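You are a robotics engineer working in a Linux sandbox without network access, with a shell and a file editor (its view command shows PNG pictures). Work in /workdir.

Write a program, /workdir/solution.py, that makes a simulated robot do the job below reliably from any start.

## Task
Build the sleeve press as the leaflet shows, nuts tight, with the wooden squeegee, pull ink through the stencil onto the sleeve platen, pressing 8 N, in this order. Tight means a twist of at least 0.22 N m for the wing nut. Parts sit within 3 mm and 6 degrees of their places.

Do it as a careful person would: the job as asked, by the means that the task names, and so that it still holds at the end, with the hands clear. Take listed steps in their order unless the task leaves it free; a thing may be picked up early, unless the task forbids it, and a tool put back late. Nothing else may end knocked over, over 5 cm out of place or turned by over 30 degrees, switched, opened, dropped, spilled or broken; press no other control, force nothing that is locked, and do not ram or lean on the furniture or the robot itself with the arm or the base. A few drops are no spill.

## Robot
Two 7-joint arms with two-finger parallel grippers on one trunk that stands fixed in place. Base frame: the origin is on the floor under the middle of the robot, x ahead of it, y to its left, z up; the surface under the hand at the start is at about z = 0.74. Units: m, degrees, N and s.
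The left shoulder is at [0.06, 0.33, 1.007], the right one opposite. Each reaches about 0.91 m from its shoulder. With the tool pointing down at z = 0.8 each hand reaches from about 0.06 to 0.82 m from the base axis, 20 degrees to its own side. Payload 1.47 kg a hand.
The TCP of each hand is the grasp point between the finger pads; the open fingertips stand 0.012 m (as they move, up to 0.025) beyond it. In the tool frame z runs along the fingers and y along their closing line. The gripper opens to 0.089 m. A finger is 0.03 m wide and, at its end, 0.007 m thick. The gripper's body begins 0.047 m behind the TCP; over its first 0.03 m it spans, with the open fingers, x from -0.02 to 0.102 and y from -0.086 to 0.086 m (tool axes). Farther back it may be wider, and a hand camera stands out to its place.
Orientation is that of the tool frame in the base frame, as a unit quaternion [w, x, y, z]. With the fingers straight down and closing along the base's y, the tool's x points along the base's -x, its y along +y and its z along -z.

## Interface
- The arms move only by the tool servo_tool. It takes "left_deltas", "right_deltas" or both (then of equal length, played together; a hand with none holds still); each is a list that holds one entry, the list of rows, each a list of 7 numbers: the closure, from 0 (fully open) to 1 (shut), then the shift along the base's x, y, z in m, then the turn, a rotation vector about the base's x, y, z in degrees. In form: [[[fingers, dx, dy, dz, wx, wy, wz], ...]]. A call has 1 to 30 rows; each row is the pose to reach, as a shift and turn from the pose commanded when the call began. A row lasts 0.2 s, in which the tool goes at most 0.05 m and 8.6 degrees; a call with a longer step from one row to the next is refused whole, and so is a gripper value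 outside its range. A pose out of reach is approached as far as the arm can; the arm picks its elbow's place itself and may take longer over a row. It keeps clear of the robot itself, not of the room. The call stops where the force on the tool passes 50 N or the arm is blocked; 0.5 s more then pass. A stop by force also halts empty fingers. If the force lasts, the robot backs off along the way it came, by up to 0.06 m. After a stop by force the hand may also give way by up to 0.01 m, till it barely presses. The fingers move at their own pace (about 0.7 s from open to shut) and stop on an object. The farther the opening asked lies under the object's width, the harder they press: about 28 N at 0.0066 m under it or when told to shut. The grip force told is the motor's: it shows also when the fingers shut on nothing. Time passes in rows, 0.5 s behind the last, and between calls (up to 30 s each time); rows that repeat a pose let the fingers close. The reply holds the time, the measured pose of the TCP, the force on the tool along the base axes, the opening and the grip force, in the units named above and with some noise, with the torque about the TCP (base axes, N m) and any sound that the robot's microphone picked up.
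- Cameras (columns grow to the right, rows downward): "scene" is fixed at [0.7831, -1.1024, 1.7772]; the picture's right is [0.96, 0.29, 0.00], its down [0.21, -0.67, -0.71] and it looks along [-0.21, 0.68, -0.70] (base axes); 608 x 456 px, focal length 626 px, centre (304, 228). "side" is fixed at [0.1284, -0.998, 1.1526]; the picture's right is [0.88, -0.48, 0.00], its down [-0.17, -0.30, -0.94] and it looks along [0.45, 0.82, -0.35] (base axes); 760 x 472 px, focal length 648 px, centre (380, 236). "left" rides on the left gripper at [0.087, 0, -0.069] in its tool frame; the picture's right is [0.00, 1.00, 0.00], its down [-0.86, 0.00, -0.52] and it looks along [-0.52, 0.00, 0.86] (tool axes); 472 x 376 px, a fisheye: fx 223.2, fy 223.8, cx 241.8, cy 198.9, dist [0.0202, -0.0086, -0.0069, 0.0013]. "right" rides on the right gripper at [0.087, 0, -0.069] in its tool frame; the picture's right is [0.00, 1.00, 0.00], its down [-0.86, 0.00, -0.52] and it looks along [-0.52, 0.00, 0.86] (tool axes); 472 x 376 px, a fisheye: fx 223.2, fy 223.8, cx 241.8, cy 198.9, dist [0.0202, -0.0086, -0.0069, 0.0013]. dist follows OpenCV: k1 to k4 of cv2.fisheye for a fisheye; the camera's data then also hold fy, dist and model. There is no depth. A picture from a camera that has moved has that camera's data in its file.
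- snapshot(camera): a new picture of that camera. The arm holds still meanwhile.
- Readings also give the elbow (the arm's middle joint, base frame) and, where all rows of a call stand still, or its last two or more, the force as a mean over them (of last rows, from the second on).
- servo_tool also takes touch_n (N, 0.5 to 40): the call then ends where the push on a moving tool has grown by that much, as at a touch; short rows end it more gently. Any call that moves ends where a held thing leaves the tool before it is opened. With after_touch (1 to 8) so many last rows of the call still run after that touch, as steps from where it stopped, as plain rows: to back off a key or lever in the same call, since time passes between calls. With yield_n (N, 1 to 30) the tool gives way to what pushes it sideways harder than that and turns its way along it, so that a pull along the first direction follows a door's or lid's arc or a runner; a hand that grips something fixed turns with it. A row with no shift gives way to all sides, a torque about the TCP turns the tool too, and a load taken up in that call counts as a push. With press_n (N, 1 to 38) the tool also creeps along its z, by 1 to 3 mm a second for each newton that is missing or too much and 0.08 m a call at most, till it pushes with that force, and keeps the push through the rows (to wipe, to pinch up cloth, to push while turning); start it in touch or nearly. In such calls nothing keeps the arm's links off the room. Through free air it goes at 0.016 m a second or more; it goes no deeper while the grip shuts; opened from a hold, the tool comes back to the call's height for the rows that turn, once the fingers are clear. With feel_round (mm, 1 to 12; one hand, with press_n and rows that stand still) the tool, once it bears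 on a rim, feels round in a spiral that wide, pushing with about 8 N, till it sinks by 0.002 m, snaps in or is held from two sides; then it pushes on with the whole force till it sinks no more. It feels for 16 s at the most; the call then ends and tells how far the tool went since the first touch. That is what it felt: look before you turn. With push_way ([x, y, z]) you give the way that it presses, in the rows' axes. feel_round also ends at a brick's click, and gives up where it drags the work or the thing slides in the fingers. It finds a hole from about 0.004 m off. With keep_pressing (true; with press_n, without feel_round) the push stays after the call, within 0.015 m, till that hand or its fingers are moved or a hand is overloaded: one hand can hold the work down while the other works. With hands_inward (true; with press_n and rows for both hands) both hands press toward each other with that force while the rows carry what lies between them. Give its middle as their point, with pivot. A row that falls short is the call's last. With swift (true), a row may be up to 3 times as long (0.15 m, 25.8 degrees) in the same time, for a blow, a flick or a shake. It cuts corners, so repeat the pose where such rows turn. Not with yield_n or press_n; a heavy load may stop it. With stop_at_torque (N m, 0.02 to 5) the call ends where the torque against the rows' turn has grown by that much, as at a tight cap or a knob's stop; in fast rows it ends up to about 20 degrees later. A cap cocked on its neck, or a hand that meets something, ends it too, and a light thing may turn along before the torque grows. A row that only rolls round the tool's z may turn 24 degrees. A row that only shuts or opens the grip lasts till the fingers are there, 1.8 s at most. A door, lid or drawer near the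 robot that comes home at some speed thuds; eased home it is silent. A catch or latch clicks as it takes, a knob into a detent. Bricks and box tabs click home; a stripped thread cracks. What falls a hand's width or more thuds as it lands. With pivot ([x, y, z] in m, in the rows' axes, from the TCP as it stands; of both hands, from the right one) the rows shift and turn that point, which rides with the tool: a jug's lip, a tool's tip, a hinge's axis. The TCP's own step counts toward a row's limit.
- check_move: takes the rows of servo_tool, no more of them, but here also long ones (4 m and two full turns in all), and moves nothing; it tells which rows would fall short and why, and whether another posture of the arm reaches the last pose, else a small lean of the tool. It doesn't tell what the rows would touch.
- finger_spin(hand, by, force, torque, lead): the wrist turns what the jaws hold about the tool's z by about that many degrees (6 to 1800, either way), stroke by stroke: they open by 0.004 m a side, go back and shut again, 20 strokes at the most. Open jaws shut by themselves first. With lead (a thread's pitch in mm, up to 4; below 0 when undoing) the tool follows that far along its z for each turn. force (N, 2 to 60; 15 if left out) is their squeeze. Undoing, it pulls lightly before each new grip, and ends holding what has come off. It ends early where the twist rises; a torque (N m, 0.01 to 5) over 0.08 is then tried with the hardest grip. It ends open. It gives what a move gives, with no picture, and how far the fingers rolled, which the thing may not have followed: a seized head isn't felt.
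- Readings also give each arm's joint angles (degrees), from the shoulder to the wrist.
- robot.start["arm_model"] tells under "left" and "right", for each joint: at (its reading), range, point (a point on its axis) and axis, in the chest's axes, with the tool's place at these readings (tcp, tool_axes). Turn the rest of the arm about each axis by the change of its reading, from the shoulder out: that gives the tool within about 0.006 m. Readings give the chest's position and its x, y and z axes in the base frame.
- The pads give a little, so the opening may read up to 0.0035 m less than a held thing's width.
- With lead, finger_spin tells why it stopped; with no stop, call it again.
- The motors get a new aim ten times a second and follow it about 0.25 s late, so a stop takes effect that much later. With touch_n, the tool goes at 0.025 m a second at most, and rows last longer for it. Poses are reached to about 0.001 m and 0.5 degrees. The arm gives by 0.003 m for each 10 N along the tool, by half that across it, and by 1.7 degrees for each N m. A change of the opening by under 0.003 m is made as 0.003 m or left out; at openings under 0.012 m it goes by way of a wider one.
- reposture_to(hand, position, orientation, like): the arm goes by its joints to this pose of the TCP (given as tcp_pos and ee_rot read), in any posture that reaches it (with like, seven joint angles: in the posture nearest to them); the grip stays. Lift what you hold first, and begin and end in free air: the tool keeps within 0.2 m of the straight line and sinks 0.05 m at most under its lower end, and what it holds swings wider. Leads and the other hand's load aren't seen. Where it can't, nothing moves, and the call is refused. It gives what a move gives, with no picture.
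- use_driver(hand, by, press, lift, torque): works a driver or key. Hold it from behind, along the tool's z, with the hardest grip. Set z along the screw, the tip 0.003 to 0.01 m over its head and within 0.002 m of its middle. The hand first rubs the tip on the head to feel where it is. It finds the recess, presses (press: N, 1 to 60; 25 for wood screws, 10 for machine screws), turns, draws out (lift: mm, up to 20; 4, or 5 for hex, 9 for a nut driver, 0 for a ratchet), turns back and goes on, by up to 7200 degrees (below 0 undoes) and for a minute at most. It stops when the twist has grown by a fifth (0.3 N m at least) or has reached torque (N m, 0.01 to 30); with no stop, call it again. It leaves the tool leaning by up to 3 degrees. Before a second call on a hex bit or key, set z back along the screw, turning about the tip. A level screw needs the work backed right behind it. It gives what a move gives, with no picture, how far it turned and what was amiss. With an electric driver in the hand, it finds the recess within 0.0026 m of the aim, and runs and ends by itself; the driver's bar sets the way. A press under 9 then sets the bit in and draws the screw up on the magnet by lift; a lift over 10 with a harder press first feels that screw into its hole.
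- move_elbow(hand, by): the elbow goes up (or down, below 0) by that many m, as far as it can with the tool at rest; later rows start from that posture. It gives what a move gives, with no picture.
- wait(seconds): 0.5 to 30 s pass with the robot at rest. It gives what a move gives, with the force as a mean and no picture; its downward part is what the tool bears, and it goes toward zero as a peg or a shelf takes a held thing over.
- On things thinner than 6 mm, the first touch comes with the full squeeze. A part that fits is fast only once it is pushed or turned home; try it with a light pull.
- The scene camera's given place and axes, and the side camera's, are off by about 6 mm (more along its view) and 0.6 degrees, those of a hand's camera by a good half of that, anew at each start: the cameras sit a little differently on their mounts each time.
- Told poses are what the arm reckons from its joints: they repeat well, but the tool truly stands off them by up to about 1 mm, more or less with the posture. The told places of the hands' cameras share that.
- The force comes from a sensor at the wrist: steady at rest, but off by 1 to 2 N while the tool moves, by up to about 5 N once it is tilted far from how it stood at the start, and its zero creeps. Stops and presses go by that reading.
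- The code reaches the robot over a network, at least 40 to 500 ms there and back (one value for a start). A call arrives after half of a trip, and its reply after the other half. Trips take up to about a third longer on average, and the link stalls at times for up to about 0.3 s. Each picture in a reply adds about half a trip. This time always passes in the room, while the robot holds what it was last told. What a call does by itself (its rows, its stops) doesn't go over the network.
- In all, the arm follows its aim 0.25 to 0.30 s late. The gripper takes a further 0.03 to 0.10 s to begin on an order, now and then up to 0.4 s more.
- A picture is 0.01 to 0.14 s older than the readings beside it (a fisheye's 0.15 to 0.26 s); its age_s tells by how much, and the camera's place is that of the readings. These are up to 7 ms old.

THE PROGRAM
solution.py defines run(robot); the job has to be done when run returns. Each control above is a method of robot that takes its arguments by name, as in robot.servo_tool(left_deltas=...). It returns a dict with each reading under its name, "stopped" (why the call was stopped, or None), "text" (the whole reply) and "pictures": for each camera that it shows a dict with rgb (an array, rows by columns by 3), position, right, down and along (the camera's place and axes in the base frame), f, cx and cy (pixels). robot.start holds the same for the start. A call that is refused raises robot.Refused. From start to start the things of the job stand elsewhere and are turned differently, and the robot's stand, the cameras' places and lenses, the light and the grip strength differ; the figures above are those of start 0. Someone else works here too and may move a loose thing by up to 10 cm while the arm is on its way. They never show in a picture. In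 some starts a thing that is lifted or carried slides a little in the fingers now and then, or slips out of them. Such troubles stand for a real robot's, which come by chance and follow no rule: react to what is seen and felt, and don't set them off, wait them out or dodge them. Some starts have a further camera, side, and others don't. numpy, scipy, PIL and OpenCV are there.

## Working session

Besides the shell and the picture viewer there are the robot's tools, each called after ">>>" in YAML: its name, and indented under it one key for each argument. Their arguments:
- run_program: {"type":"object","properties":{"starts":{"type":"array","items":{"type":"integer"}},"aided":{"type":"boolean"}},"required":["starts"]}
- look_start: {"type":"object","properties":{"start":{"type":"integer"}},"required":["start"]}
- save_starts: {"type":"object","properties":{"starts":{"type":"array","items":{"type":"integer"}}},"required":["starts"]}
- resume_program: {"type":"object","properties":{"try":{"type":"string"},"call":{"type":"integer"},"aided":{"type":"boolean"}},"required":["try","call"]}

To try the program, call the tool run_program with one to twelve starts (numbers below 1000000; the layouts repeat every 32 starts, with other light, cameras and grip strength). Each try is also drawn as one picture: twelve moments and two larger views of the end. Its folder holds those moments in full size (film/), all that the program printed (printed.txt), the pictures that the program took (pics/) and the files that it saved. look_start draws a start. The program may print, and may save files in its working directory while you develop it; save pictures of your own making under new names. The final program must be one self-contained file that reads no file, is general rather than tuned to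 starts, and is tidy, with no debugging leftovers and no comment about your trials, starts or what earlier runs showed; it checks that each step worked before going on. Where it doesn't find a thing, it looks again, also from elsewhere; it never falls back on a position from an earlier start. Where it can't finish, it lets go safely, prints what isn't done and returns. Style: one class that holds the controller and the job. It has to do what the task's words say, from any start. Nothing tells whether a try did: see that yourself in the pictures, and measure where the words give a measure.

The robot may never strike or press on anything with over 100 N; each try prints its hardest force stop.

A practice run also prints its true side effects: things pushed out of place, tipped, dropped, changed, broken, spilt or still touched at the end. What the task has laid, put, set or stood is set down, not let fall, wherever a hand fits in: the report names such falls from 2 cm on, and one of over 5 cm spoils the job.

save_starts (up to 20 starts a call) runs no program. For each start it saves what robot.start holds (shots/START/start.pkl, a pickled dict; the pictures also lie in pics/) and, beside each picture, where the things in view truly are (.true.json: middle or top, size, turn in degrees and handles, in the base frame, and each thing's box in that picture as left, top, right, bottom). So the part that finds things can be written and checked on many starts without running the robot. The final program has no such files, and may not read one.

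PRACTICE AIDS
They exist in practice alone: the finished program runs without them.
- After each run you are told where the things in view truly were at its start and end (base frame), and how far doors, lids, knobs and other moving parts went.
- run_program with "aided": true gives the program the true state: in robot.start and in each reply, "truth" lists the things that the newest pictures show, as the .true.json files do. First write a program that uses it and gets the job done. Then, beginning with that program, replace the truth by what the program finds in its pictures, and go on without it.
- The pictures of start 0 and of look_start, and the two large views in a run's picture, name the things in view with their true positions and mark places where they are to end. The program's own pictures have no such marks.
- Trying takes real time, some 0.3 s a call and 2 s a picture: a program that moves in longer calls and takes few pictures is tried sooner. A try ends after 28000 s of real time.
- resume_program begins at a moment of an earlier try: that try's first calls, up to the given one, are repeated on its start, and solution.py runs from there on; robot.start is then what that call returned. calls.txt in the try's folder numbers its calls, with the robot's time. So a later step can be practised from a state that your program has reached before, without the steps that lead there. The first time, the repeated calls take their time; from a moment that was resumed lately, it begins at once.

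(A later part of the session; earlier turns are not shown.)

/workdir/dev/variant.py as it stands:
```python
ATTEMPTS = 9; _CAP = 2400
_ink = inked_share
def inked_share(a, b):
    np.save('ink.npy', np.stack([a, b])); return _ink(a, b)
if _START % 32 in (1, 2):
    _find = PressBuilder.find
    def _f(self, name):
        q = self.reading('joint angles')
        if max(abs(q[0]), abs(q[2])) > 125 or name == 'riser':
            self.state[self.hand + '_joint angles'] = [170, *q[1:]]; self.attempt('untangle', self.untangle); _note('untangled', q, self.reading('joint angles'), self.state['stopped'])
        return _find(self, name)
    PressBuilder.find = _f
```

```bash
cd /workdir; cat dev/p4_plan.py
```

```text
# ---------------------------------------------------------------- planning

SAFE_LEVEL, FULL_STRETCH = 72, 644
MAP_CORNER, MAP_CELL, MAP_SIZE = np.array([-300., -640]), 2, (640, 380)
ROUND = range(0, 180, 15)

# How to hold an upright part: (turns of the closing line about the part's z, width, middle of the grip, how far the
# fingertips go below that middle).
UPRIGHT_HOLDS = {
    'spacer': [(ROUND, 20, (0, 0, 9), 6)],
    'rail': [([0], 38, (x, 0, 7), 5) for x in range(-80, 81, 20)],
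    'washer': [(ROUND, 24, (0, 0, 2.2), 3.7)],
    'nut': [([0], 3, (0, 0, 16), 4.5)],
    'fork': [([0], 16, (0, 0, 11), 8), ([90], 58, (0, 0, 11), 8)],
    'riser': [([0], 36, (x, 0, 9), 7) for x in range(-30, 31, 15)],
    'platen': [([0], 56, (x, 0, 7), 5) for x in range(-45, 46, 15)],
    'pad': [(ROUND, 30, (0, 0, 19), 11)],
    'screen': [([0], 18, (0, y, 10), 7) for y in (-66, 66)],
    'squeegee': [([0], 22, (0, 0, 58), 18)],
}
# How to hold a lying part: (the part's axis along which the fingers close, or None for across a round part, width,
# the middle of the grip on the part's z, how far the fingertips go below that middle, how far above it they may end).
LYING_HOLDS = {
    'spacer': [(None, 20, 9, 8, -1.2), (2, 18, 9, 8, 5)],
    'nut': [(0, 38, 13.5, 14, -0.3), (2, 20, 10, 6, 1)],
    'fork': [(0, 58, 11, 6, 3), (2, 23, 11.5, 6, 3)],
    'pad': [(None, 30, 17, 11, -1.2)],
    'squeegee': [(0, 56, 55, 9, 3)],
}


def tilt_of(pose):
    return angle_between(pose[:3, 2], UP)


def coincide(shape, pose, other):
    """Whether a part that is seen at one pose may well be at the other."""
    offsets = apply(pose, shape.points) - apply(other, shape.points)
    return norm(offsets.mean(0)[:2]) < 3.5 and abs(offsets[:, 2]).max() < 6


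def stand_level(stand, points, margin):
    """The height of the leaflet's stand, whose face leans back, within a margin of points of the press frame."""
    x, y, _ = np.moveaxis(apply(inv(stand), points), -1, 0)
    rise = np.clip(2 * (x + STAND_DEPTH / 2 + 8 + margin), 0, STAND_HEIGHT + margin)
    return TABLE_LEVEL + rise * (abs(y) < STAND_WIDTH / 2 + margin)


def height_maps(base, stand, things):
    """How high things stand over the press frame: exactly, with a narrow margin round them and with a wide one."""
    heights = np.full(MAP_SIZE, TABLE_LEVEL, np.float32)
    solids = [apply(inv(base) @ pose, solid) for shape, pose in [(BOARD, base), (BASE, base), *things]
              for solid in shape.solids]
    for solid in sorted(solids, key=lambda solid: solid[:, 2].max()):
        paint(heights, (solid[:, :2] - MAP_CORNER) / MAP_CELL, round(solid[:, 2].max(), 1))
    y, x = np.indices(MAP_SIZE) * MAP_CELL + MAP_CORNER[::-1, None, None]
    heights = np.maximum(heights, np.float32(stand_level(stand, np.dstack([x, y, 0 * x]), 6)))
    return SimpleNamespace(base=base, back=inv(base), exact=heights, narrow=cv2.dilate(heights, disc(2)),
                           wide=cv2.dilate(heights, disc(8)))


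def disc(radius):
    return cv2.getStructuringElement(cv2.MORPH_ELLIPSE, (2 * round(radius / MAP_CELL) + 1,) * 2)


def height_under(heights, points):
    cells = ((points[:, :2] - MAP_CORNER) / MAP_CELL).round().astype(int).clip(0, np.array(MAP_SIZE[::-1]) - 1)
    return heights[cells[:, 1], cells[:, 0]]


def sunk(heights, pose, points):
    """How far the points, at a pose in the press frame, would have to rise to clear a height map."""
    points = apply(pose, points)
    return np.max(height_under(heights, points) - points[:, 2])


def hand_sunk(ground, tool, width):
    """How far a hand that grips a width would have to rise: for its fingers, for its body, and to have ample room."""
    fingers, rest = gripper_points(width, opening_for(width))
    tool = ground.back @ tool
    return sunk(ground.narrow, tool, fingers), sunk(ground.wide, tool, rest) + 3, sunk(ground.wide, tool, fingers)


def opening_for(width):
    return max(width + 9, 14)


def holds(name, pose):
    """The ways to hold a part. Each has a frame in the middle of the grip, with y along the closing line."""
    if tilt_of(pose) < 35:
        for turns, width, middle, depth in UPRIGHT_HOLDS[name]:
            for turn in turns:
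                yield SimpleNamespace(frame=pose @ frame(middle, turn * UP), width=width, depth=depth, slack=-1.2,
                                      contacts=[apply(pose, middle)], cost=(middle[0] / 27) ** 2)
        return
    for axis, width, middle, depth, slack in LYING_HOLDS.get(name, []):
        line = unit(np.cross(UP, pose[:3, 2])) if axis is None else pose[:3, axis]
        point = apply(pose, UP * middle)
        by_wing_tips = name == 'nut' and axis == 0
        y = unit(line * [1, 1, not by_wing_tips])
        x = unit(np.cross(y, UP))
        if abs(line[2]) < 0.55:
            yield SimpleNamespace(frame=frame(point, np.transpose([x, y, np.cross(x, y)])), width=width, depth=depth,
                                  slack=slack, contacts=point + np.outer([1, -1], line) * width / 2,
                                  cost=4 * abs(y[2]) + 3 * (name == 'nut' and not by_wing_tips))


def grasps(name, pose, ground):
    """Tool poses that hold a part well and touch nothing else."""
    upright = tilt_of(pose) < 35
    leans = (0, 7, 14, 21, 28, -7, -14, -21) if upright else (0, -7, -14, -20, -26, 10, 20)
    shifts = (0, -8, 8) if upright else range(-12, 13, 2)
    for hold, azimuth, lean, shift in product(holds(name, pose), (0, 180), leans, shifts):
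        turn = tool_turn(azimuth, lean)
        past = max((hold.depth - 15.5 * abs(turn[2, 0]) + shift * turn[2, 0]) / -turn[2, 2], 3)
        tool = hold.frame @ frame(turn @ [shift, 0, past - fingertip(hold.width)], turn)
        fingers, body, ample = hand_sunk(ground, tool, hold.width)
        rise = max(0, fingers + 0.6, body)
        tool = shifted(tool, UP * rise)
        x, _, z = apply(inv(tool), hold.contacts).T
        aside, below = 15.5 - abs(x).max(), fingertip(hold.width) - z.max()
        if aside > 1.2 and below > -hold.slack:
            cost = hold.cost + 0.8 * max(0, 4 - min(aside, below)) + 1.5 * (ample > max(rise, fingers + 0.5))
            yield SimpleNamespace(tool=tool, width=hold.width, lean=lean, in_part=inv(pose) @ tool,
                                  grounded=fingers - rise > -1.2,
                                  cost=cost + (0.08 * abs(lean) + 0.1 * abs(shift) + 0.3 * rise) * upright)


def nudges(name, pose, ground):
    """Strokes of the shut fingers that push a part out of a tight place."""
    points = apply(pose, SHAPES[name].edge)
    centre, fingers = points.mean(0), gripper_points(0, 0)[0]
    for azimuth, flip in product(range(0, 360, 15), (0, 180)):
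        way, side, _ = tool_turn(azimuth).T
        along, across = (points - centre) @ way, (points - centre) @ side
        start = frame(centre + way * (along[abs(across) < 16].min() - 19), tool_turn(azimuth + flip))
        rise = 1 + max(sunk(ground.narrow, ground.back @ shifted(start, way * k), fingers) for k in (0, 13, 26))
        start = shifted(start, UP * rise)
        caught = points[abs(across) < 6, 2].max() - start[2, 3] + fingertip(0)
        after = apply(ground.back, points + 22 * way)
        if (caught > 2.5 and after[:, 0].min() > TABLE_EDGE and sunk(ground.exact, np.eye(4), after) < 1.5
                and max(hand_sunk(ground, shifted(start, way * k), 0)[1] for k in (0, 13, 26)) < 0):
            crowd = np.mean(height_under(ground.wide, after) > after[:, 2].min() + 3)
            yield SimpleNamespace(start=start, way=way * 26, cost=crowd + 1 / caught)


def wrist_distance(shoulder, tool):
    x, y, z = (shoulder - tool[:3, 3]) @ tool[:3, :3]
    return np.hypot(np.hypot(x, y) - WRIST_OFFSET, z + WRIST_HEIGHT)


def unstretched(shoulder, tool):
    """The tool pose, drawn in if it would stretch the arm so far that the elbow may lock."""
    excess = max(0, wrist_distance(shoulder, tool) - FULL_STRETCH)
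    return shifted(tool, unit((shoulder - tool[:3, 3]) * [1, 1, 0]) * excess)


def winding(shoulder, tool):
    """Roughly how far the wrist is rolled from the middle of its range."""
    return wrap(twist_of(tool[:3, :3]) - bearing(tool[:3, 3] - shoulder))


def strain(shoulder, tool, base):
    """A cost for how near a tool pose, and the way down to it, come to the arm's limits."""
    above = shifted(tool, UP * max(0, base[2, 3] + SAFE_LEVEL + 28 - tool[2, 3]))
    low, high = wrist_distance(shoulder, tool), wrist_distance(shoulder, above)
    if max(low, high) > FULL_STRETCH - 2 or low < 95:
        return np.inf
    return (max(0, high - 620) / 8 + max(0, 160 - low) / 15 + max(0, abs(winding(shoulder, tool)) - 100) / 30)


def within_reach(shoulder, place, farthest=680):
    """The nearest place at the same height that the hand reaches pointing straight down."""
    out = (place - shoulder) * [1, 1, 0]
    return place + unit(out) * (np.clip(norm(out), 235, farthest) - norm(out))


def route(shoulder, start, roll, end):
    """Poses from start to end that keep away from the shoulder and turn the way that the wrist's range allows."""
    places = start[:3, 3], end[:3, 3]
    first = roll + wrap(winding(shoulder, start) - roll)
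    turn = winding(shoulder, end) - first
    whole = abs(turn + wrap(bearing(places[1] - shoulder) - bearing(places[0] - shoulder)))
    count = int(max(norm(places[1] - places[0]) / 42, (whole + angle_between(start[:3, 2], end[:3, 2])) / 7.8)) + 1
    nearest = min(260, *(norm((place - shoulder)[:2]) for place in places))
    poses = []
    for share in np.arange(1, count + 1) / count:
        place = places[0] + share * (places[1] - places[0])
        out = (place - shoulder) * [1, 1, 0]
        axis = start[:3, 2] + share * (end[:3, 2] - start[:3, 2])
        poses.append(frame(place + unit(out) * max(0, nearest - norm(out)),
                           swing(-UP, axis) @ tool_turn(bearing(out) + first + share * turn)))
    return poses


def spaced(poses, shift, turn):
    """The poses after the first, with more filled in so that no step is longer than the given shift and turn."""
    filled = []
    for a, b in zip(poses, poses[1:]):
        move, spin = b[:3, 3] - a[:3, 3], rotvec(b[:3, :3] @ a[:3, :3].T)
        count = int(max(norm(move) / shift, norm(spin) / turn)) + 1
        filled += [frame(a[:3, 3] + move * k / count, rot(spin * k / count) @ a[:3, :3]) for k in range(1, count + 1)]
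    return filled


def fittings(shoulder, name, options, goals, ground):
    """Plans that take a part straight to one of the goal poses."""
    for grasp in options:
        places = [(strain(shoulder, goal @ grasp.in_part, ground.base), k) for k, goal in enumerate(goals)]
        for cost, k in sorted(places)[:2]:
            place = goals[k] @ grasp.in_part
            if cost < np.inf and max(hand_sunk(ground, place, grasp.width)[:2]) < (5 if name == 'washer' else 0):
                yield SimpleNamespace(grasp=grasp, goal=goals[k], place=place, cost=grasp.cost + cost)


def free_spots(name, ground):
    """Places on the base or the board with level, free ground round them."""
    radius = SHAPES[name].radius
    around = disc(radius + 17 if radius < 50 else 22)
    level = cv2.dilate(ground.exact, around) - cv2.erode(ground.exact, around) < 0.5
    spots = box(range(-140, 141, 20), range(-420, 421, 20), [0])
    spots[:, 2] = ground_level(spots)
    return apply(ground.base, spots[height_under(level, spots)
                                    & (abs(height_under(ground.exact, spots) - spots[:, 2]) < 0.5)])


def set_down_turns(name, grasp):
    """The leans with which a held part can be set down, each with a cost that favours leaving it upright."""
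    for lean in (grasp.lean, 46, 52, 58, 64, 69):
        turn = tool_turn(0, lean)
        pose = frame(turn=turn) @ inv(grasp.in_part)
        tilt = min(tilt_of(pose), 180 - tilt_of(pose)) if name == 'spacer' else tilt_of(pose)
        lowest_finger = turn[2, 2] * fingertip(grasp.width) - 15.5 * abs(turn[2, 0])
        drop = np.min(apply(pose, SHAPES[name].points)[:, 2]) - lowest_finger
        if drop < 14 or lean == grasp.lean:
            stands = tilt < (3 if name == 'squeegee' else 27)
            yield lean, (0.002 * tilt ** 2 if stands else 9 + 0.03 * tilt) + 0.03 * abs(lean) + 0.15 * max(0, drop)


def set_downs(shoulder, name, grasp, lean, spots, ground):
    """Tool poses that put a held part down on one of the spots."""
    shape = SHAPES[name]
    held = apply(inv(grasp.in_part), shape.edge)
    middle = apply(inv(grasp.in_part), shape.centre)
    for spot in spots:
        outward = bearing(spot - shoulder)
        azimuths = outward + np.array([90, -90, 65, -65, 115, -115] if lean > 40 else [0, 45, -45, 90, -90])
        if shape.radius > 50:
            azimuths = bearing(ground.base[:3, 0]) + np.array([90, -90, 0])
        for azimuth in azimuths:
            turn = tool_turn(azimuth, lean)
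            lowest = min(np.min(held @ turn[2]), np.min(gripper_points(grasp.width, grasp.width)[0] @ turn[2]))
            tool = frame(spot - [*(turn @ middle)[:2], lowest], turn)
            if strain(shoulder, tool, ground.base) < 2.5:
                _, body, ample = hand_sunk(ground, tool, grasp.width)
                if max(body, ample, sunk(ground.wide, ground.back @ tool, held)) < 1.5:
                    yield tool
                    break


def stagings(shoulder, name, options, spots, ground):
    """Plans that set a part down on one of the spots, upright if they can; the best first."""
    ways = sorted(((grasp.cost + cost, k, lean) for k, grasp in enumerate(options)
                   for lean, cost in set_down_turns(name, grasp)))
    tried = {}
    for cost, k, lean in ways:
        kind = lean, options[k].lean, options[k].width
        tried[kind] = tried.get(kind, 0) + 1
        if tried[kind] <= 2:
            for place in islice(set_downs(shoulder, name, options[k], lean, spots, ground), 0, 7, 6):
                yield SimpleNamespace(grasp=options[k], goal=None, place=place, cost=cost)
```

```bash
cd /workdir; cat dev/p1_geo.py dev/p2_model.py; cat dev/dbg.py; cat dev/lg.py; cat dev/tr.sh
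```

```text
"""Builds the sleeve press from its loose parts and pulls one print with the squeegee.

Lengths are in mm, angles in degrees, forces in N. A pose is a 4 x 4 matrix. A part's own frame has its origin in
the middle of its underside, z up and x along its length. The press frame has its origin in the middle of the base's
top and x toward the studs.
"""
from functools import lru_cache
from itertools import islice, product
from types import SimpleNamespace

import cv2
import numpy as np
from scipy.spatial import ConvexHull
from scipy.spatial.transform import Rotation

UP = np.array([0., 0., 1.])
DOWN = np.diag([-1., 1., -1.])
inv = np.linalg.inv
norm = np.linalg.norm


# ---------------------------------------------------------------- geometry

def rot(vector):
    return Rotation.from_rotvec(vector, degrees=True).as_matrix()


def rotvec(matrix):
    return Rotation.from_matrix(matrix).as_rotvec(degrees=True)


def unit(v):
    return v / np.maximum(norm(v, axis=-1, keepdims=True), 1e-12)


def wrap(angle, period=360):
    return (angle + period / 2) % period - period / 2


def angle_between(a, b):
    return np.degrees(np.arccos(np.clip(np.sum(unit(a) * unit(b), axis=-1), -1, 1)))


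def bearing(v):
    return np.degrees(np.arctan2(v[..., 1], v[..., 0]))


def frame(place=(0, 0, 0), turn=(0, 0, 0)):
    """A pose from a position and a rotation (vector or matrix)."""
    pose = np.eye(4)
    pose[:3, :3] = turn if np.ndim(turn) == 2 else rot(turn)
    pose[:3, 3] = place
    return pose


def apply(pose, points):
    return np.asarray(points) @ pose[:3, :3].T + pose[:3, 3]


def shifted(pose, by):
    return frame(pose[:3, 3] + by, pose[:3, :3])


def turned_about(pose, point, turn):
    return frame(point, turn) @ frame(-np.asarray(point)) @ pose


def swing(start, end):
    """The shortest rotation that takes one direction to another."""
    axis = np.cross(start, end)
    return rot((unit(axis) if norm(axis) > 1e-9 else np.array([1., 0, 0])) * angle_between(start, end))


def tool_turn(azimuth, lean=0.):
    """Tool orientation with the camera's side toward azimuth; a positive lean raises the camera."""
    return rot([0, 0, azimuth + 180]) @ rot([0, lean, 0]) @ DOWN


def twist_of(turn):
    """The azimuth that the camera's side has once the tool is swung to point straight down."""
    return bearing(swing(turn[:, 2], -UP) @ turn[:, 0])


def box(xs, ys, zs):
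    return np.array([[x, y, z] for x in xs for y in ys for z in zs], float)


def lattice(ranges, pitch):
    """Points all over the surface of a box."""
    axes = [np.linspace(a, b, int(abs(b - a) // pitch) + 2) for a, b in ranges]
    grid = np.stack(np.meshgrid(*axes, indexing='ij'), axis=-1)
    surface = np.ones(grid.shape[:3], bool)
    surface[1:-1, 1:-1, 1:-1] = False
    return grid[surface]


def lathe(profile, x=0., y=0., sides=32):
    """A convex solid of revolution from (radius, height) pairs."""
    angles = np.arange(sides) * 2 * np.pi / sides
    return np.array([[x + r * np.cos(a), y + r * np.sin(a), z] for r, z in profile for a in angles])


def slab(outline, thickness, side=1):
    """A convex plate in the x-z plane from (x, z) pairs, mirrored in x if side is -1."""
    return np.array([[side * x, y, z] for x, z in outline for y in (-thickness / 2, thickness / 2)], float)


def fingertip(opening):
    """How far the fingertips stand beyond the TCP."""
    return np.sqrt(51.1 ** 2 - (opening / 2 - 10) ** 2) - 25.6


# ---------------------------------------------------------------- models

def make_shape(pieces, rims=(), pitch=1.5):
    """A rigid thing made of coloured convex solids, with points along its edges for matching against pictures.

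    A rim is the mouth of a hole: (x, y, z, radius, 1 if it faces up or -1 if it faces down).
    """
    colours, solids = zip(*pieces)
    faces, edges = [], []
    for solid in solids:
        hull = ConvexHull(solid)
        faces.append(np.unique(hull.equations.round(5), axis=0))
        for i, (corners, neighbours) in enumerate(zip(hull.simplices, hull.neighbors)):
            for k, j in enumerate(neighbours):
                first, second = hull.equations[i, :3], hull.equations[j, :3]
                if j > i and first @ second < 0.9999:
                    a, b = solid[np.delete(corners, k)]
                    count = max(1, round(norm(b - a) / pitch))
                    edges += [[a + (b - a) * (n + 0.5) / count, unit(b - a), first, second] for n in range(count)]
    creases = len(edges)
    for x, y, z, radius, facing in rims:
        for a in np.linspace(0, 2 * np.pi, 20, endpoint=False):
            edges.append([[x + radius * np.cos(a), y + radius * np.sin(a), z], [-np.sin(a), np.cos(a), 0],
                          facing * UP, facing * UP])
    edge, tangent, first, second = np.array(edges).transpose(1, 0, 2)
    sharp = np.sum(first * second, axis=1) < 0.8
    sharp[creases:] = True
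    points = np.vstack(solids)
    centre = (points.min(0) + points.max(0)) / 2
    return SimpleNamespace(colours=colours, solids=solids, points=points, centre=centre, faces=faces, edge=edge,
                           radius=norm(points - centre, axis=1).max(), tangent=tangent, first=first, second=second,
                           sharp=sharp)


def hides(shape, points, eye):
    """Which of the points the shape hides from the eye; all in its own frame."""
    hidden = np.zeros(len(points), bool)
    for faces in shape.faces:
        height = points @ faces[:, :3].T + faces[:, 3]
        rate = (eye - points) @ faces[:, :3].T
        crossing = -height / np.where(abs(rate) < 1e-9, 1e-9, rate)
        hidden |= np.where(rate < 0, crossing, 0).max(1).clip(0) < np.where(rate >= 0, crossing, 1).min(1)
    return hidden


def visible_edges(shape, eye):
    """The shape's edge points that are seen from the eye, and which of them lie on an outline."""
    first = np.sum(shape.first * (eye - shape.edge), axis=1)
    second = np.sum(shape.second * (eye - shape.edge), axis=1)
    outline = first * second < 0
    index = np.flatnonzero(outline | (shape.sharp & (first > 0) & (second > 0)))
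    index = index[~hides(shape, shape.edge[index] + 0.25 * unit(shape.first[index] + shape.second[index]), eye)]
    return index, outline[index]


def holes(xs, radius, bottom=None, top=None):
    return [(x, 0, z, radius, facing) for x in xs for z, facing in ((bottom, -1), (top, 1)) if z is not None]


TABLE_LEVEL, BOARD_LEVEL, TABLE_EDGE = -30, -18, -204
STAND_DEPTH, STAND_WIDTH, STAND_HEIGHT = 194, 420, 265
POSTS = [(60, -365), (60, -421)]
STUDS = [(105, -105), (105, 105)]
PEGS = [(-110, -55), (-110, 55)]
WING = [(8, 3.5), (16, 6.5), (19, 13.5), (18, 20), (12.5, 20), (7.5, 9.5)]
HANDLE = [(-28, 25), (28, 25), (28, 71), (24, 75), (-24, 75), (-28, 71)]
CHEEK = [(9, 0), (29, 0), (29, 19), (19, 23), (9, 19)]

BASE = make_shape([('walnut', box((-130, 130), (-140, 140), (-18, 0)))]
                  + [('metal', lathe([(4, 0), (4, 42), (3, 44)], x, y, 16)) for x, y in STUDS]
                  + [('metal', lathe([(4, 0), (4, 19), (2, 26)], x, 0, 16)) for x in (-45, 35)]
                  + [('metal', lathe([(3.75, 0), (3.75, 6), (1.5, 12)], x, y, 16)) for x, y in PEGS], pitch=4)
BOARD = make_shape([('board', box((-165, 165), (-450, 450), (TABLE_LEVEL, BOARD_LEVEL)))]
                   + [('pine', box((40 + s * 6, 40 + s * 20), (175, 245), (BOARD_LEVEL, 1))) for s in (1, -1)]
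                   + [('pine', box((x - 9, x + 9), (275, 435), (BOARD_LEVEL, -10))) for x in (-55, 125)]
                   + [('pine', lathe([(r, BOARD_LEVEL), (r, top)], x, y, 12))
                      for x, y in POSTS for r, top in ((7, -9), (3.5, 1))], pitch=20)
SHAPES = {
    'spacer': make_shape([('black', lathe([(10, 0), (10, 18)]))], holes([0], 4.5, 0, 18)),
    'rail': make_shape([('redwood', box((-125, 125), (-19, 19), (0, 12)))]
                       + [('metal', lathe([(2.5, 12), (2.5, 19), (1.5, 21)], x, 0, 8)) for x in (-20, 20)],
                       holes([-105, 105], 5, 0, 12), pitch=3),
    'washer': make_shape([('metal', lathe([(12, 0), (12, 3)]))], holes([0], 4.5, 0, 3)),
    'nut': make_shape([('metal', lathe([(8, 0), (8, 10)], sides=24))] + [('metal', slab(WING, 3, s)) for s in (1, -1)],
                      holes([0], 4, 0, 10), pitch=1.2),
    'fork': make_shape([('yellow', box((-29, 29), (-8, 8), (0, 4)))]
                       + [('yellow', slab(CHEEK, 16, s)) for s in (1, -1)], holes([-20, 20], 3.5, 0)),
    'riser': make_shape([('pine', box((-58, 58), (-18, 18), (0, 17)))], holes([-40, 40], 5, 0, 17), pitch=2.5),
    'platen': make_shape([('black', box((-75, 75), (-28, 28), (9, 12))), ('pine', box((-75, 75), (-28, 28), (0, 9)))],
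                         holes([-40, 40], 5, 0), pitch=3),
    'pad': make_shape([('blue', lathe([(15, 0), (15, 30)])),
                       ('metal', lathe([(3, 30), (3, 38), (1.2, 43)], sides=12))], holes([0], 4, 0)),
    'screen': make_shape([('metal', box((-100, 100), (s * 57, s * 75), (0, 18))) for s in (1, -1)]
                         + [('metal', box((s * 82, s * 100), (-75, 75), (0, 18))) for s in (1, -1)]
                         + [('metal', box((100, 118), (-7, 7), (9, 17)))], pitch=4),
    'squeegee': make_shape([('redwood', slab(HANDLE, 22)),
                            ('yellow', box((-30, 30), (-4, 4), (0, 25)))], pitch=2),
}

# The ways in which each part can rest: (tilt about its x, roll about its z, the turn after which it looks the same).
RESTS = {
    'spacer': [(0, 0, 0), (90, 0, 180)],
    'rail': [(0, 0, 180)],
    'washer': [(0, 0, 0)],
    'nut': [(0, 0, 180), (90, 0, 360), (92, 18, 360), (92, -18, 360), (119, 0, 360), (180, 0, 180)],
    'fork': [(0, 0, 180), (90, 0, 360)],
    'riser': [(0, 0, 180), (90, 0, 180)],
    'platen': [(0, 0, 180)],
    'pad': [(0, 0, 0), (90, 0, 360)],
    'screen': [(0, 0, 360)],
    'squeegee': [(0, 0, 180), (90, 0, 360)],
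}

# Each material's log brightness and two log tints relative to the board's, then their spreads.
COLOURS = {
    'board': ((-0.03, 0, 0), (0.16, 0.018, 0.011)),
    'table': ((-0.17, -0.27, -0.11), (0.3, 0.028, 0.022)),
    'walnut': ((-0.55, 0.02, 0.09), (0.17, 0.045, 0.016)),
    'redwood': ((-0.46, 0.16, 0.125), (0.19, 0.06, 0.025)),
    'pine': ((-0.2, 0.19, 0), (0.22, 0.04, 0.02)),
    'black': ((-0.95, -0.24, 0.03), (0.22, 0.06, 0.02)),
    'metal': ((0, -0.2, 0.02), (0.28, 0.06, 0.017)),
    'blue': ((-0.35, -0.84, -0.11), (0.3, 0.13, 0.06)),
    'yellow': ((-0.25, 0.7, -0.36), (0.32, 0.2, 0.13)),
}
TINTS = np.array([[1 / 3, 1 / 3, 1 / 3], [0.55, 0.28, -0.83], [0.83, -1.38, 0.55]], np.float32)


OPEN, WRIST_HEIGHT, WRIST_OFFSET = 88.8, 247, 76
CAMERA = np.array([87., 0, -69])


def gripper_boxes(narrowest, widest):
    """Boxes in the tool frame round the fingers as they move between two openings, then round the rest of the hand."""
    tip, half = fingertip(narrowest), widest / 2
    fingers, rest = [], []
    for s in (1, -1):
        fingers += [((-15.5, 15.5), (s * narrowest / 2, s * (half + 7)), (tip - 40, tip)),
                    ((-7.5, 7.5), (s * (half + 7), s * (half + 15)), (tip - 40, tip - 12))]
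        rest += [((-15, 15), (s * half, s * (half + 24)), (tip - 60, tip - 36)),
                 ((-13, 13), (s * half, s * (half + 44)), (-95, tip - 58))]
    rest += [((-26, 26), (-53, 53), (-95, -47)), ((-39, 39), (-53, 53), (-200, -95)),
             ((-58, -34), (-19, 19), (-122, -86)), ((70, 114), (-20, 20), (-108, -62))]
    return fingers, rest


@lru_cache(maxsize=64)
def gripper_points(narrowest, widest):
    """Points on the fingers, then on the rest of the hand and wherever the wrist may be, in the tool frame."""
    fingers, rest = gripper_boxes(narrowest, widest)
    wrist = [rot([0, 0, a]) @ ([WRIST_OFFSET, 0, -WRIST_HEIGHT] + rot([0, b, 0]) @ [45, 0, 0])
             for a in range(-125, 126, 10) for b in range(0, 360, 30)]
    return np.vstack([lattice(b, 4) for b in fingers]), np.vstack([lattice(b, 12) for b in rest] + [wrist])


# ---- development wrapper (not part of the final program)
import pickle as _pickle, time as _time, traceback as _tb, resource as _res
_LOG = open('log.pkl', 'wb'); _TR = open('trace.txt', 'w'); _S = SimpleNamespace(n=0, pics=0, depth=0, job=None, truth=[], capped=False)
def _note(*a):
    print('%6.1f #%d %s' % (_S.job.state['time'] if _S.job else 0, _S.n, ' ' * _S.depth), *a, file=_TR, flush=True)
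class _Robot:
    def __init__(s, r): s._r = r; s.start = r.start; s.Refused = r.Refused
    def __getattr__(s, m):
        def call(**k):
            _S.n += 1
            if _S.job and _S.job.state['time'] > _CAP and not _S.capped: _S.capped = True; raise KeyError('cap')
            try: r = getattr(s._r, m)(**k)
            except s._r.Refused as e: _note('REFUSED', m, str(e)[:200]); raise
            if m == 'snapshot': _S.pics += 1; _S.truth = r.get('truth') or []
            if m == 'check_move' and 'short' in r['text']: _note('check', r['text'][:150])
            _pickle.dump(dict(n=_S.n, m=m, k=k, pic=_S.pics, r={a: b for a, b in r.items() if a != 'pictures'}), _LOG); _LOG.flush()
            return r
        return call
def _fmt(x):
    j = _S.job
    if isinstance(x, np.ndarray) and x.shape == (4, 4):
        p = x if j.base is None else inv(j.base) @ x
        return '<%.1f %.1f %.1f|%.0f>' % (*p[:3, 3], min(tilt_of(p), 180 - tilt_of(p)))
    if isinstance(x, SimpleNamespace):
        if hasattr(x, 'name'): return x.name + (_fmt(x.pose) + ' t%.0f' % tilt_of(x.pose) if x.pose is not None else '?')
        if hasattr(x, 'place'): return 'plan(%s %s>%s c%.1f)' % (_fmt(x.grasp), 'fit' if x.goal is not None else 'stage', _fmt(x.place), x.cost)
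        if hasattr(x, 'in_part'): return 'grasp(%s w%d l%d g%d)' % (x.hand, x.width, x.lean, x.grounded)
        return 'ns'
    if isinstance(x, (float, np.floating)): return '%.1f' % x
    if isinstance(x, (list, tuple, range)): return '[%d]' % len(x)
    return '' if callable(x) else str(x)
def _trace(name, quiet=False):
    f = getattr(PressBuilder, name)
    def g(self, *a, **k):
        if not quiet: _note(name, *map(_fmt, a))
        _S.depth += 1; t = _time.process_time()
        try: r = f(self, *a, **k)
        except Exception as e:
            _S.depth -= 1; _note('!!', name, str(e)[:120]); raise
        _S.depth -= 1
        if quiet or name in ('plan', 'find', 'inspect', 'click', 'come_over', 'tighten'):
            _note('=', name, *(map(_fmt, a) if quiet or name == 'inspect' else ()), '->', _fmt(r), 'F', self.reading('contact_force'), 'M%.2f' % self.reading('moment')[2], 'w%.1f' % (self.reading('width') * 1e3), _fmt(self.tool()) if quiet else 'cpu%.1f' % (_time.process_time() - t))
        _pickle.dump(dict(n=_S.n, m='after', k=name, pic=_S.pics, base=self.base, mount=dict(self.mount), hand=self.hand, parts=[dict(vars(p)) for p in self.parts], load=self.load and (self.load.part.name, self.load.grasp.in_part)), _LOG)
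        return r
    setattr(PressBuilder, name, g)
for _n in 'get_bearings survey inspect find plan nudge pick set_down untangle insert click come_over screw_down tighten pull put_away take_stock confirm'.split():
    if hasattr(PressBuilder, _n): _trace(_n)
for _n in 'descend grip spin touch_base sight_base sink feel_round'.split(): _trace(_n, True)
_refine = refine
def refine(shape, pose, views, *a, **k):
    import sys
    r = _refine(shape, pose, views, *a, **k); who = sys._getframe(1).f_code.co_name
    if who != 'locate':
        c = apply(r[0], shape.centre); t = min(_S.truth, key=lambda t: norm(np.array(t['centre']) * 1e3 - c), default=None)
        _note('refine', who, 'moved', (c - apply(pose, shape.centre)).round(1), 'turn', rotvec(r[0][:3, :3] @ pose[:3, :3].T).round(1), 'sup %.2f' % r[1], t and ('vs %s %s t%s' % (t['name'], (c - np.array(t['centre']) * 1e3).round(1), t.get('tilt'))))
    return r
_locate = locate
def locate(name, *a, **k):
    r = _locate(name, *a, **k)
    _note('locate', name, ['%s %.2f+%.2f' % (_fmt(f.pose), f.agreement, f.support) for f in r[:3]])
    return r
import os as _os
_START = int(_os.getcwd().rsplit('start', 1)[1]); _CAP = 1e9
exec(open('/workdir/dev/variant.py').read())
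def run(robot):
    _S.job = PressBuilder(_Robot(robot))
    try: _S.job.work()
    except KeyError as e: _note(_tb.format_exc()); print('stopped', e)
    except Exception: _note(_tb.format_exc()); print(_tb.format_exc()[-600:])
    print('t=%.0f calls=%d pics=%d cpu=%.0f mem=%d' % (_S.job.state['time'], _S.n, _S.pics, _time.process_time(), _res.getrusage(0).ru_maxrss / 1e3))
from mk import *
import json
def rundir(x): return '/workdir/runs/'+x if os.path.isdir('/workdir/runs/'+x) else sorted(glob.glob(f'/workdir/runs/{x}*'))[-1]
def load(x):
    r=rundir(x); L=[]
    with open(r+'/log.pkl','rb') as f:
        while True:
            try: L.append(pickle.load(f))
            except Exception: break
    st={}
    for l in L:
        if 'r' in l and l['m']!='check_move': st={**st,**l['r']}; l['r']=st
    return r,L
def picture(r,k):
    f=[f for f in sorted(glob.glob(r+'/pics/*.png'),key=lambda f:int(os.path.basename(f).split('_')[0])) if not os.path.basename(f).startswith('000')][k-1]
    p=json.load(open(f[:-3]+'json')); p['rgb']=cv2.imread(f)[...,::-1].copy(); return p
def after(L,n): return [l for l in L if l['m']=='after' and l['n']<=n][-1]
def viewat(r,L,n):
    l=[l for l in L if l['n']==n and l['m']=='snapshot'][0]; h=l['k']['camera']; a=[x for x in L if x['m']=='after' and x['k']=='get_bearings']
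    return mkview(dict(pic=picture(r,l['pic']),tag=n,r=l['r'],cam=h),a[0]['mount'][h] if a else np.eye(4))
def snaps(L,a,b): return [l['n'] for l in L if l['m']=='snapshot' and a<=l['n']<=b]
def show(L,a,b):
    for l in L:
        if a<=l['n']<=b and l['m']=='servo_tool':
            h=[k for k in l['k'] if k.endswith('deltas')][0][:-7]; r=l['r']; T=toolpose(r,h); B=after(L,max(l['n'],60))['base']; rows=np.array(l['k'][h+'_deltas'][0])
            print(l['n'],'%.1f'%r['time'],h[0],len(rows),'d',(rows[-1,1:4]*1e3).round(1),'at',apply(inv(B),T[:3,3]).round(1),'tw%.0f'%twist_of(T[:3,:3]),'F',r[h+'_contact_force'],'M',r[h+'_moment'],'w%.1f'%(r[h+'_width']*1e3),'q7 %.0f'%r[h+'_joint angles'][6],(r['stopped'] or '')[:45],[s for s in('thud','snap','click','crack') if s in r['text']])
def joints(L,a,b):
    for l in L:
        if a<=l['n']<=b and l['m']=='servo_tool':
            h=[k for k in l['k'] if k.endswith('deltas')][0][:-7]; r=l['r']; T=toolpose(r,h); rows=np.array(l['k'][h+'_deltas'][0])
            print(l['n'],h[0],len(rows),'d',(rows[-1,1:4]*1e3).round().astype(int),'%.0f'%rows[-1,6],'at',T[:3,3].round().astype(int),'tw%.0f l%.0f'%(twist_of(T[:3,:3]),180-tilt_of(T)),'q',np.round(r[h+'_joint angles']).astype(int).tolist(),'e',np.round(np.array(r[h+'_elbow'])*1e3).astype(int).tolist(),(r['stopped'] or '')[30:70],'OUT' if 'out of reach' in r['text'] else '')
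# tr.sh run from to : compact trace
awk -v a=$2 -v b=$3 '$1>=a && $1<=b' /workdir/runs/$1/trace.txt | grep -v "= find\|= sight_base\| find \|= inspect\| plan [a-z]*<" | sed 's/-> None //; s/cpu[0-9.]*//; s/\[ */[/g; s/  */ /g' | cut -c1-${4:-140}
```

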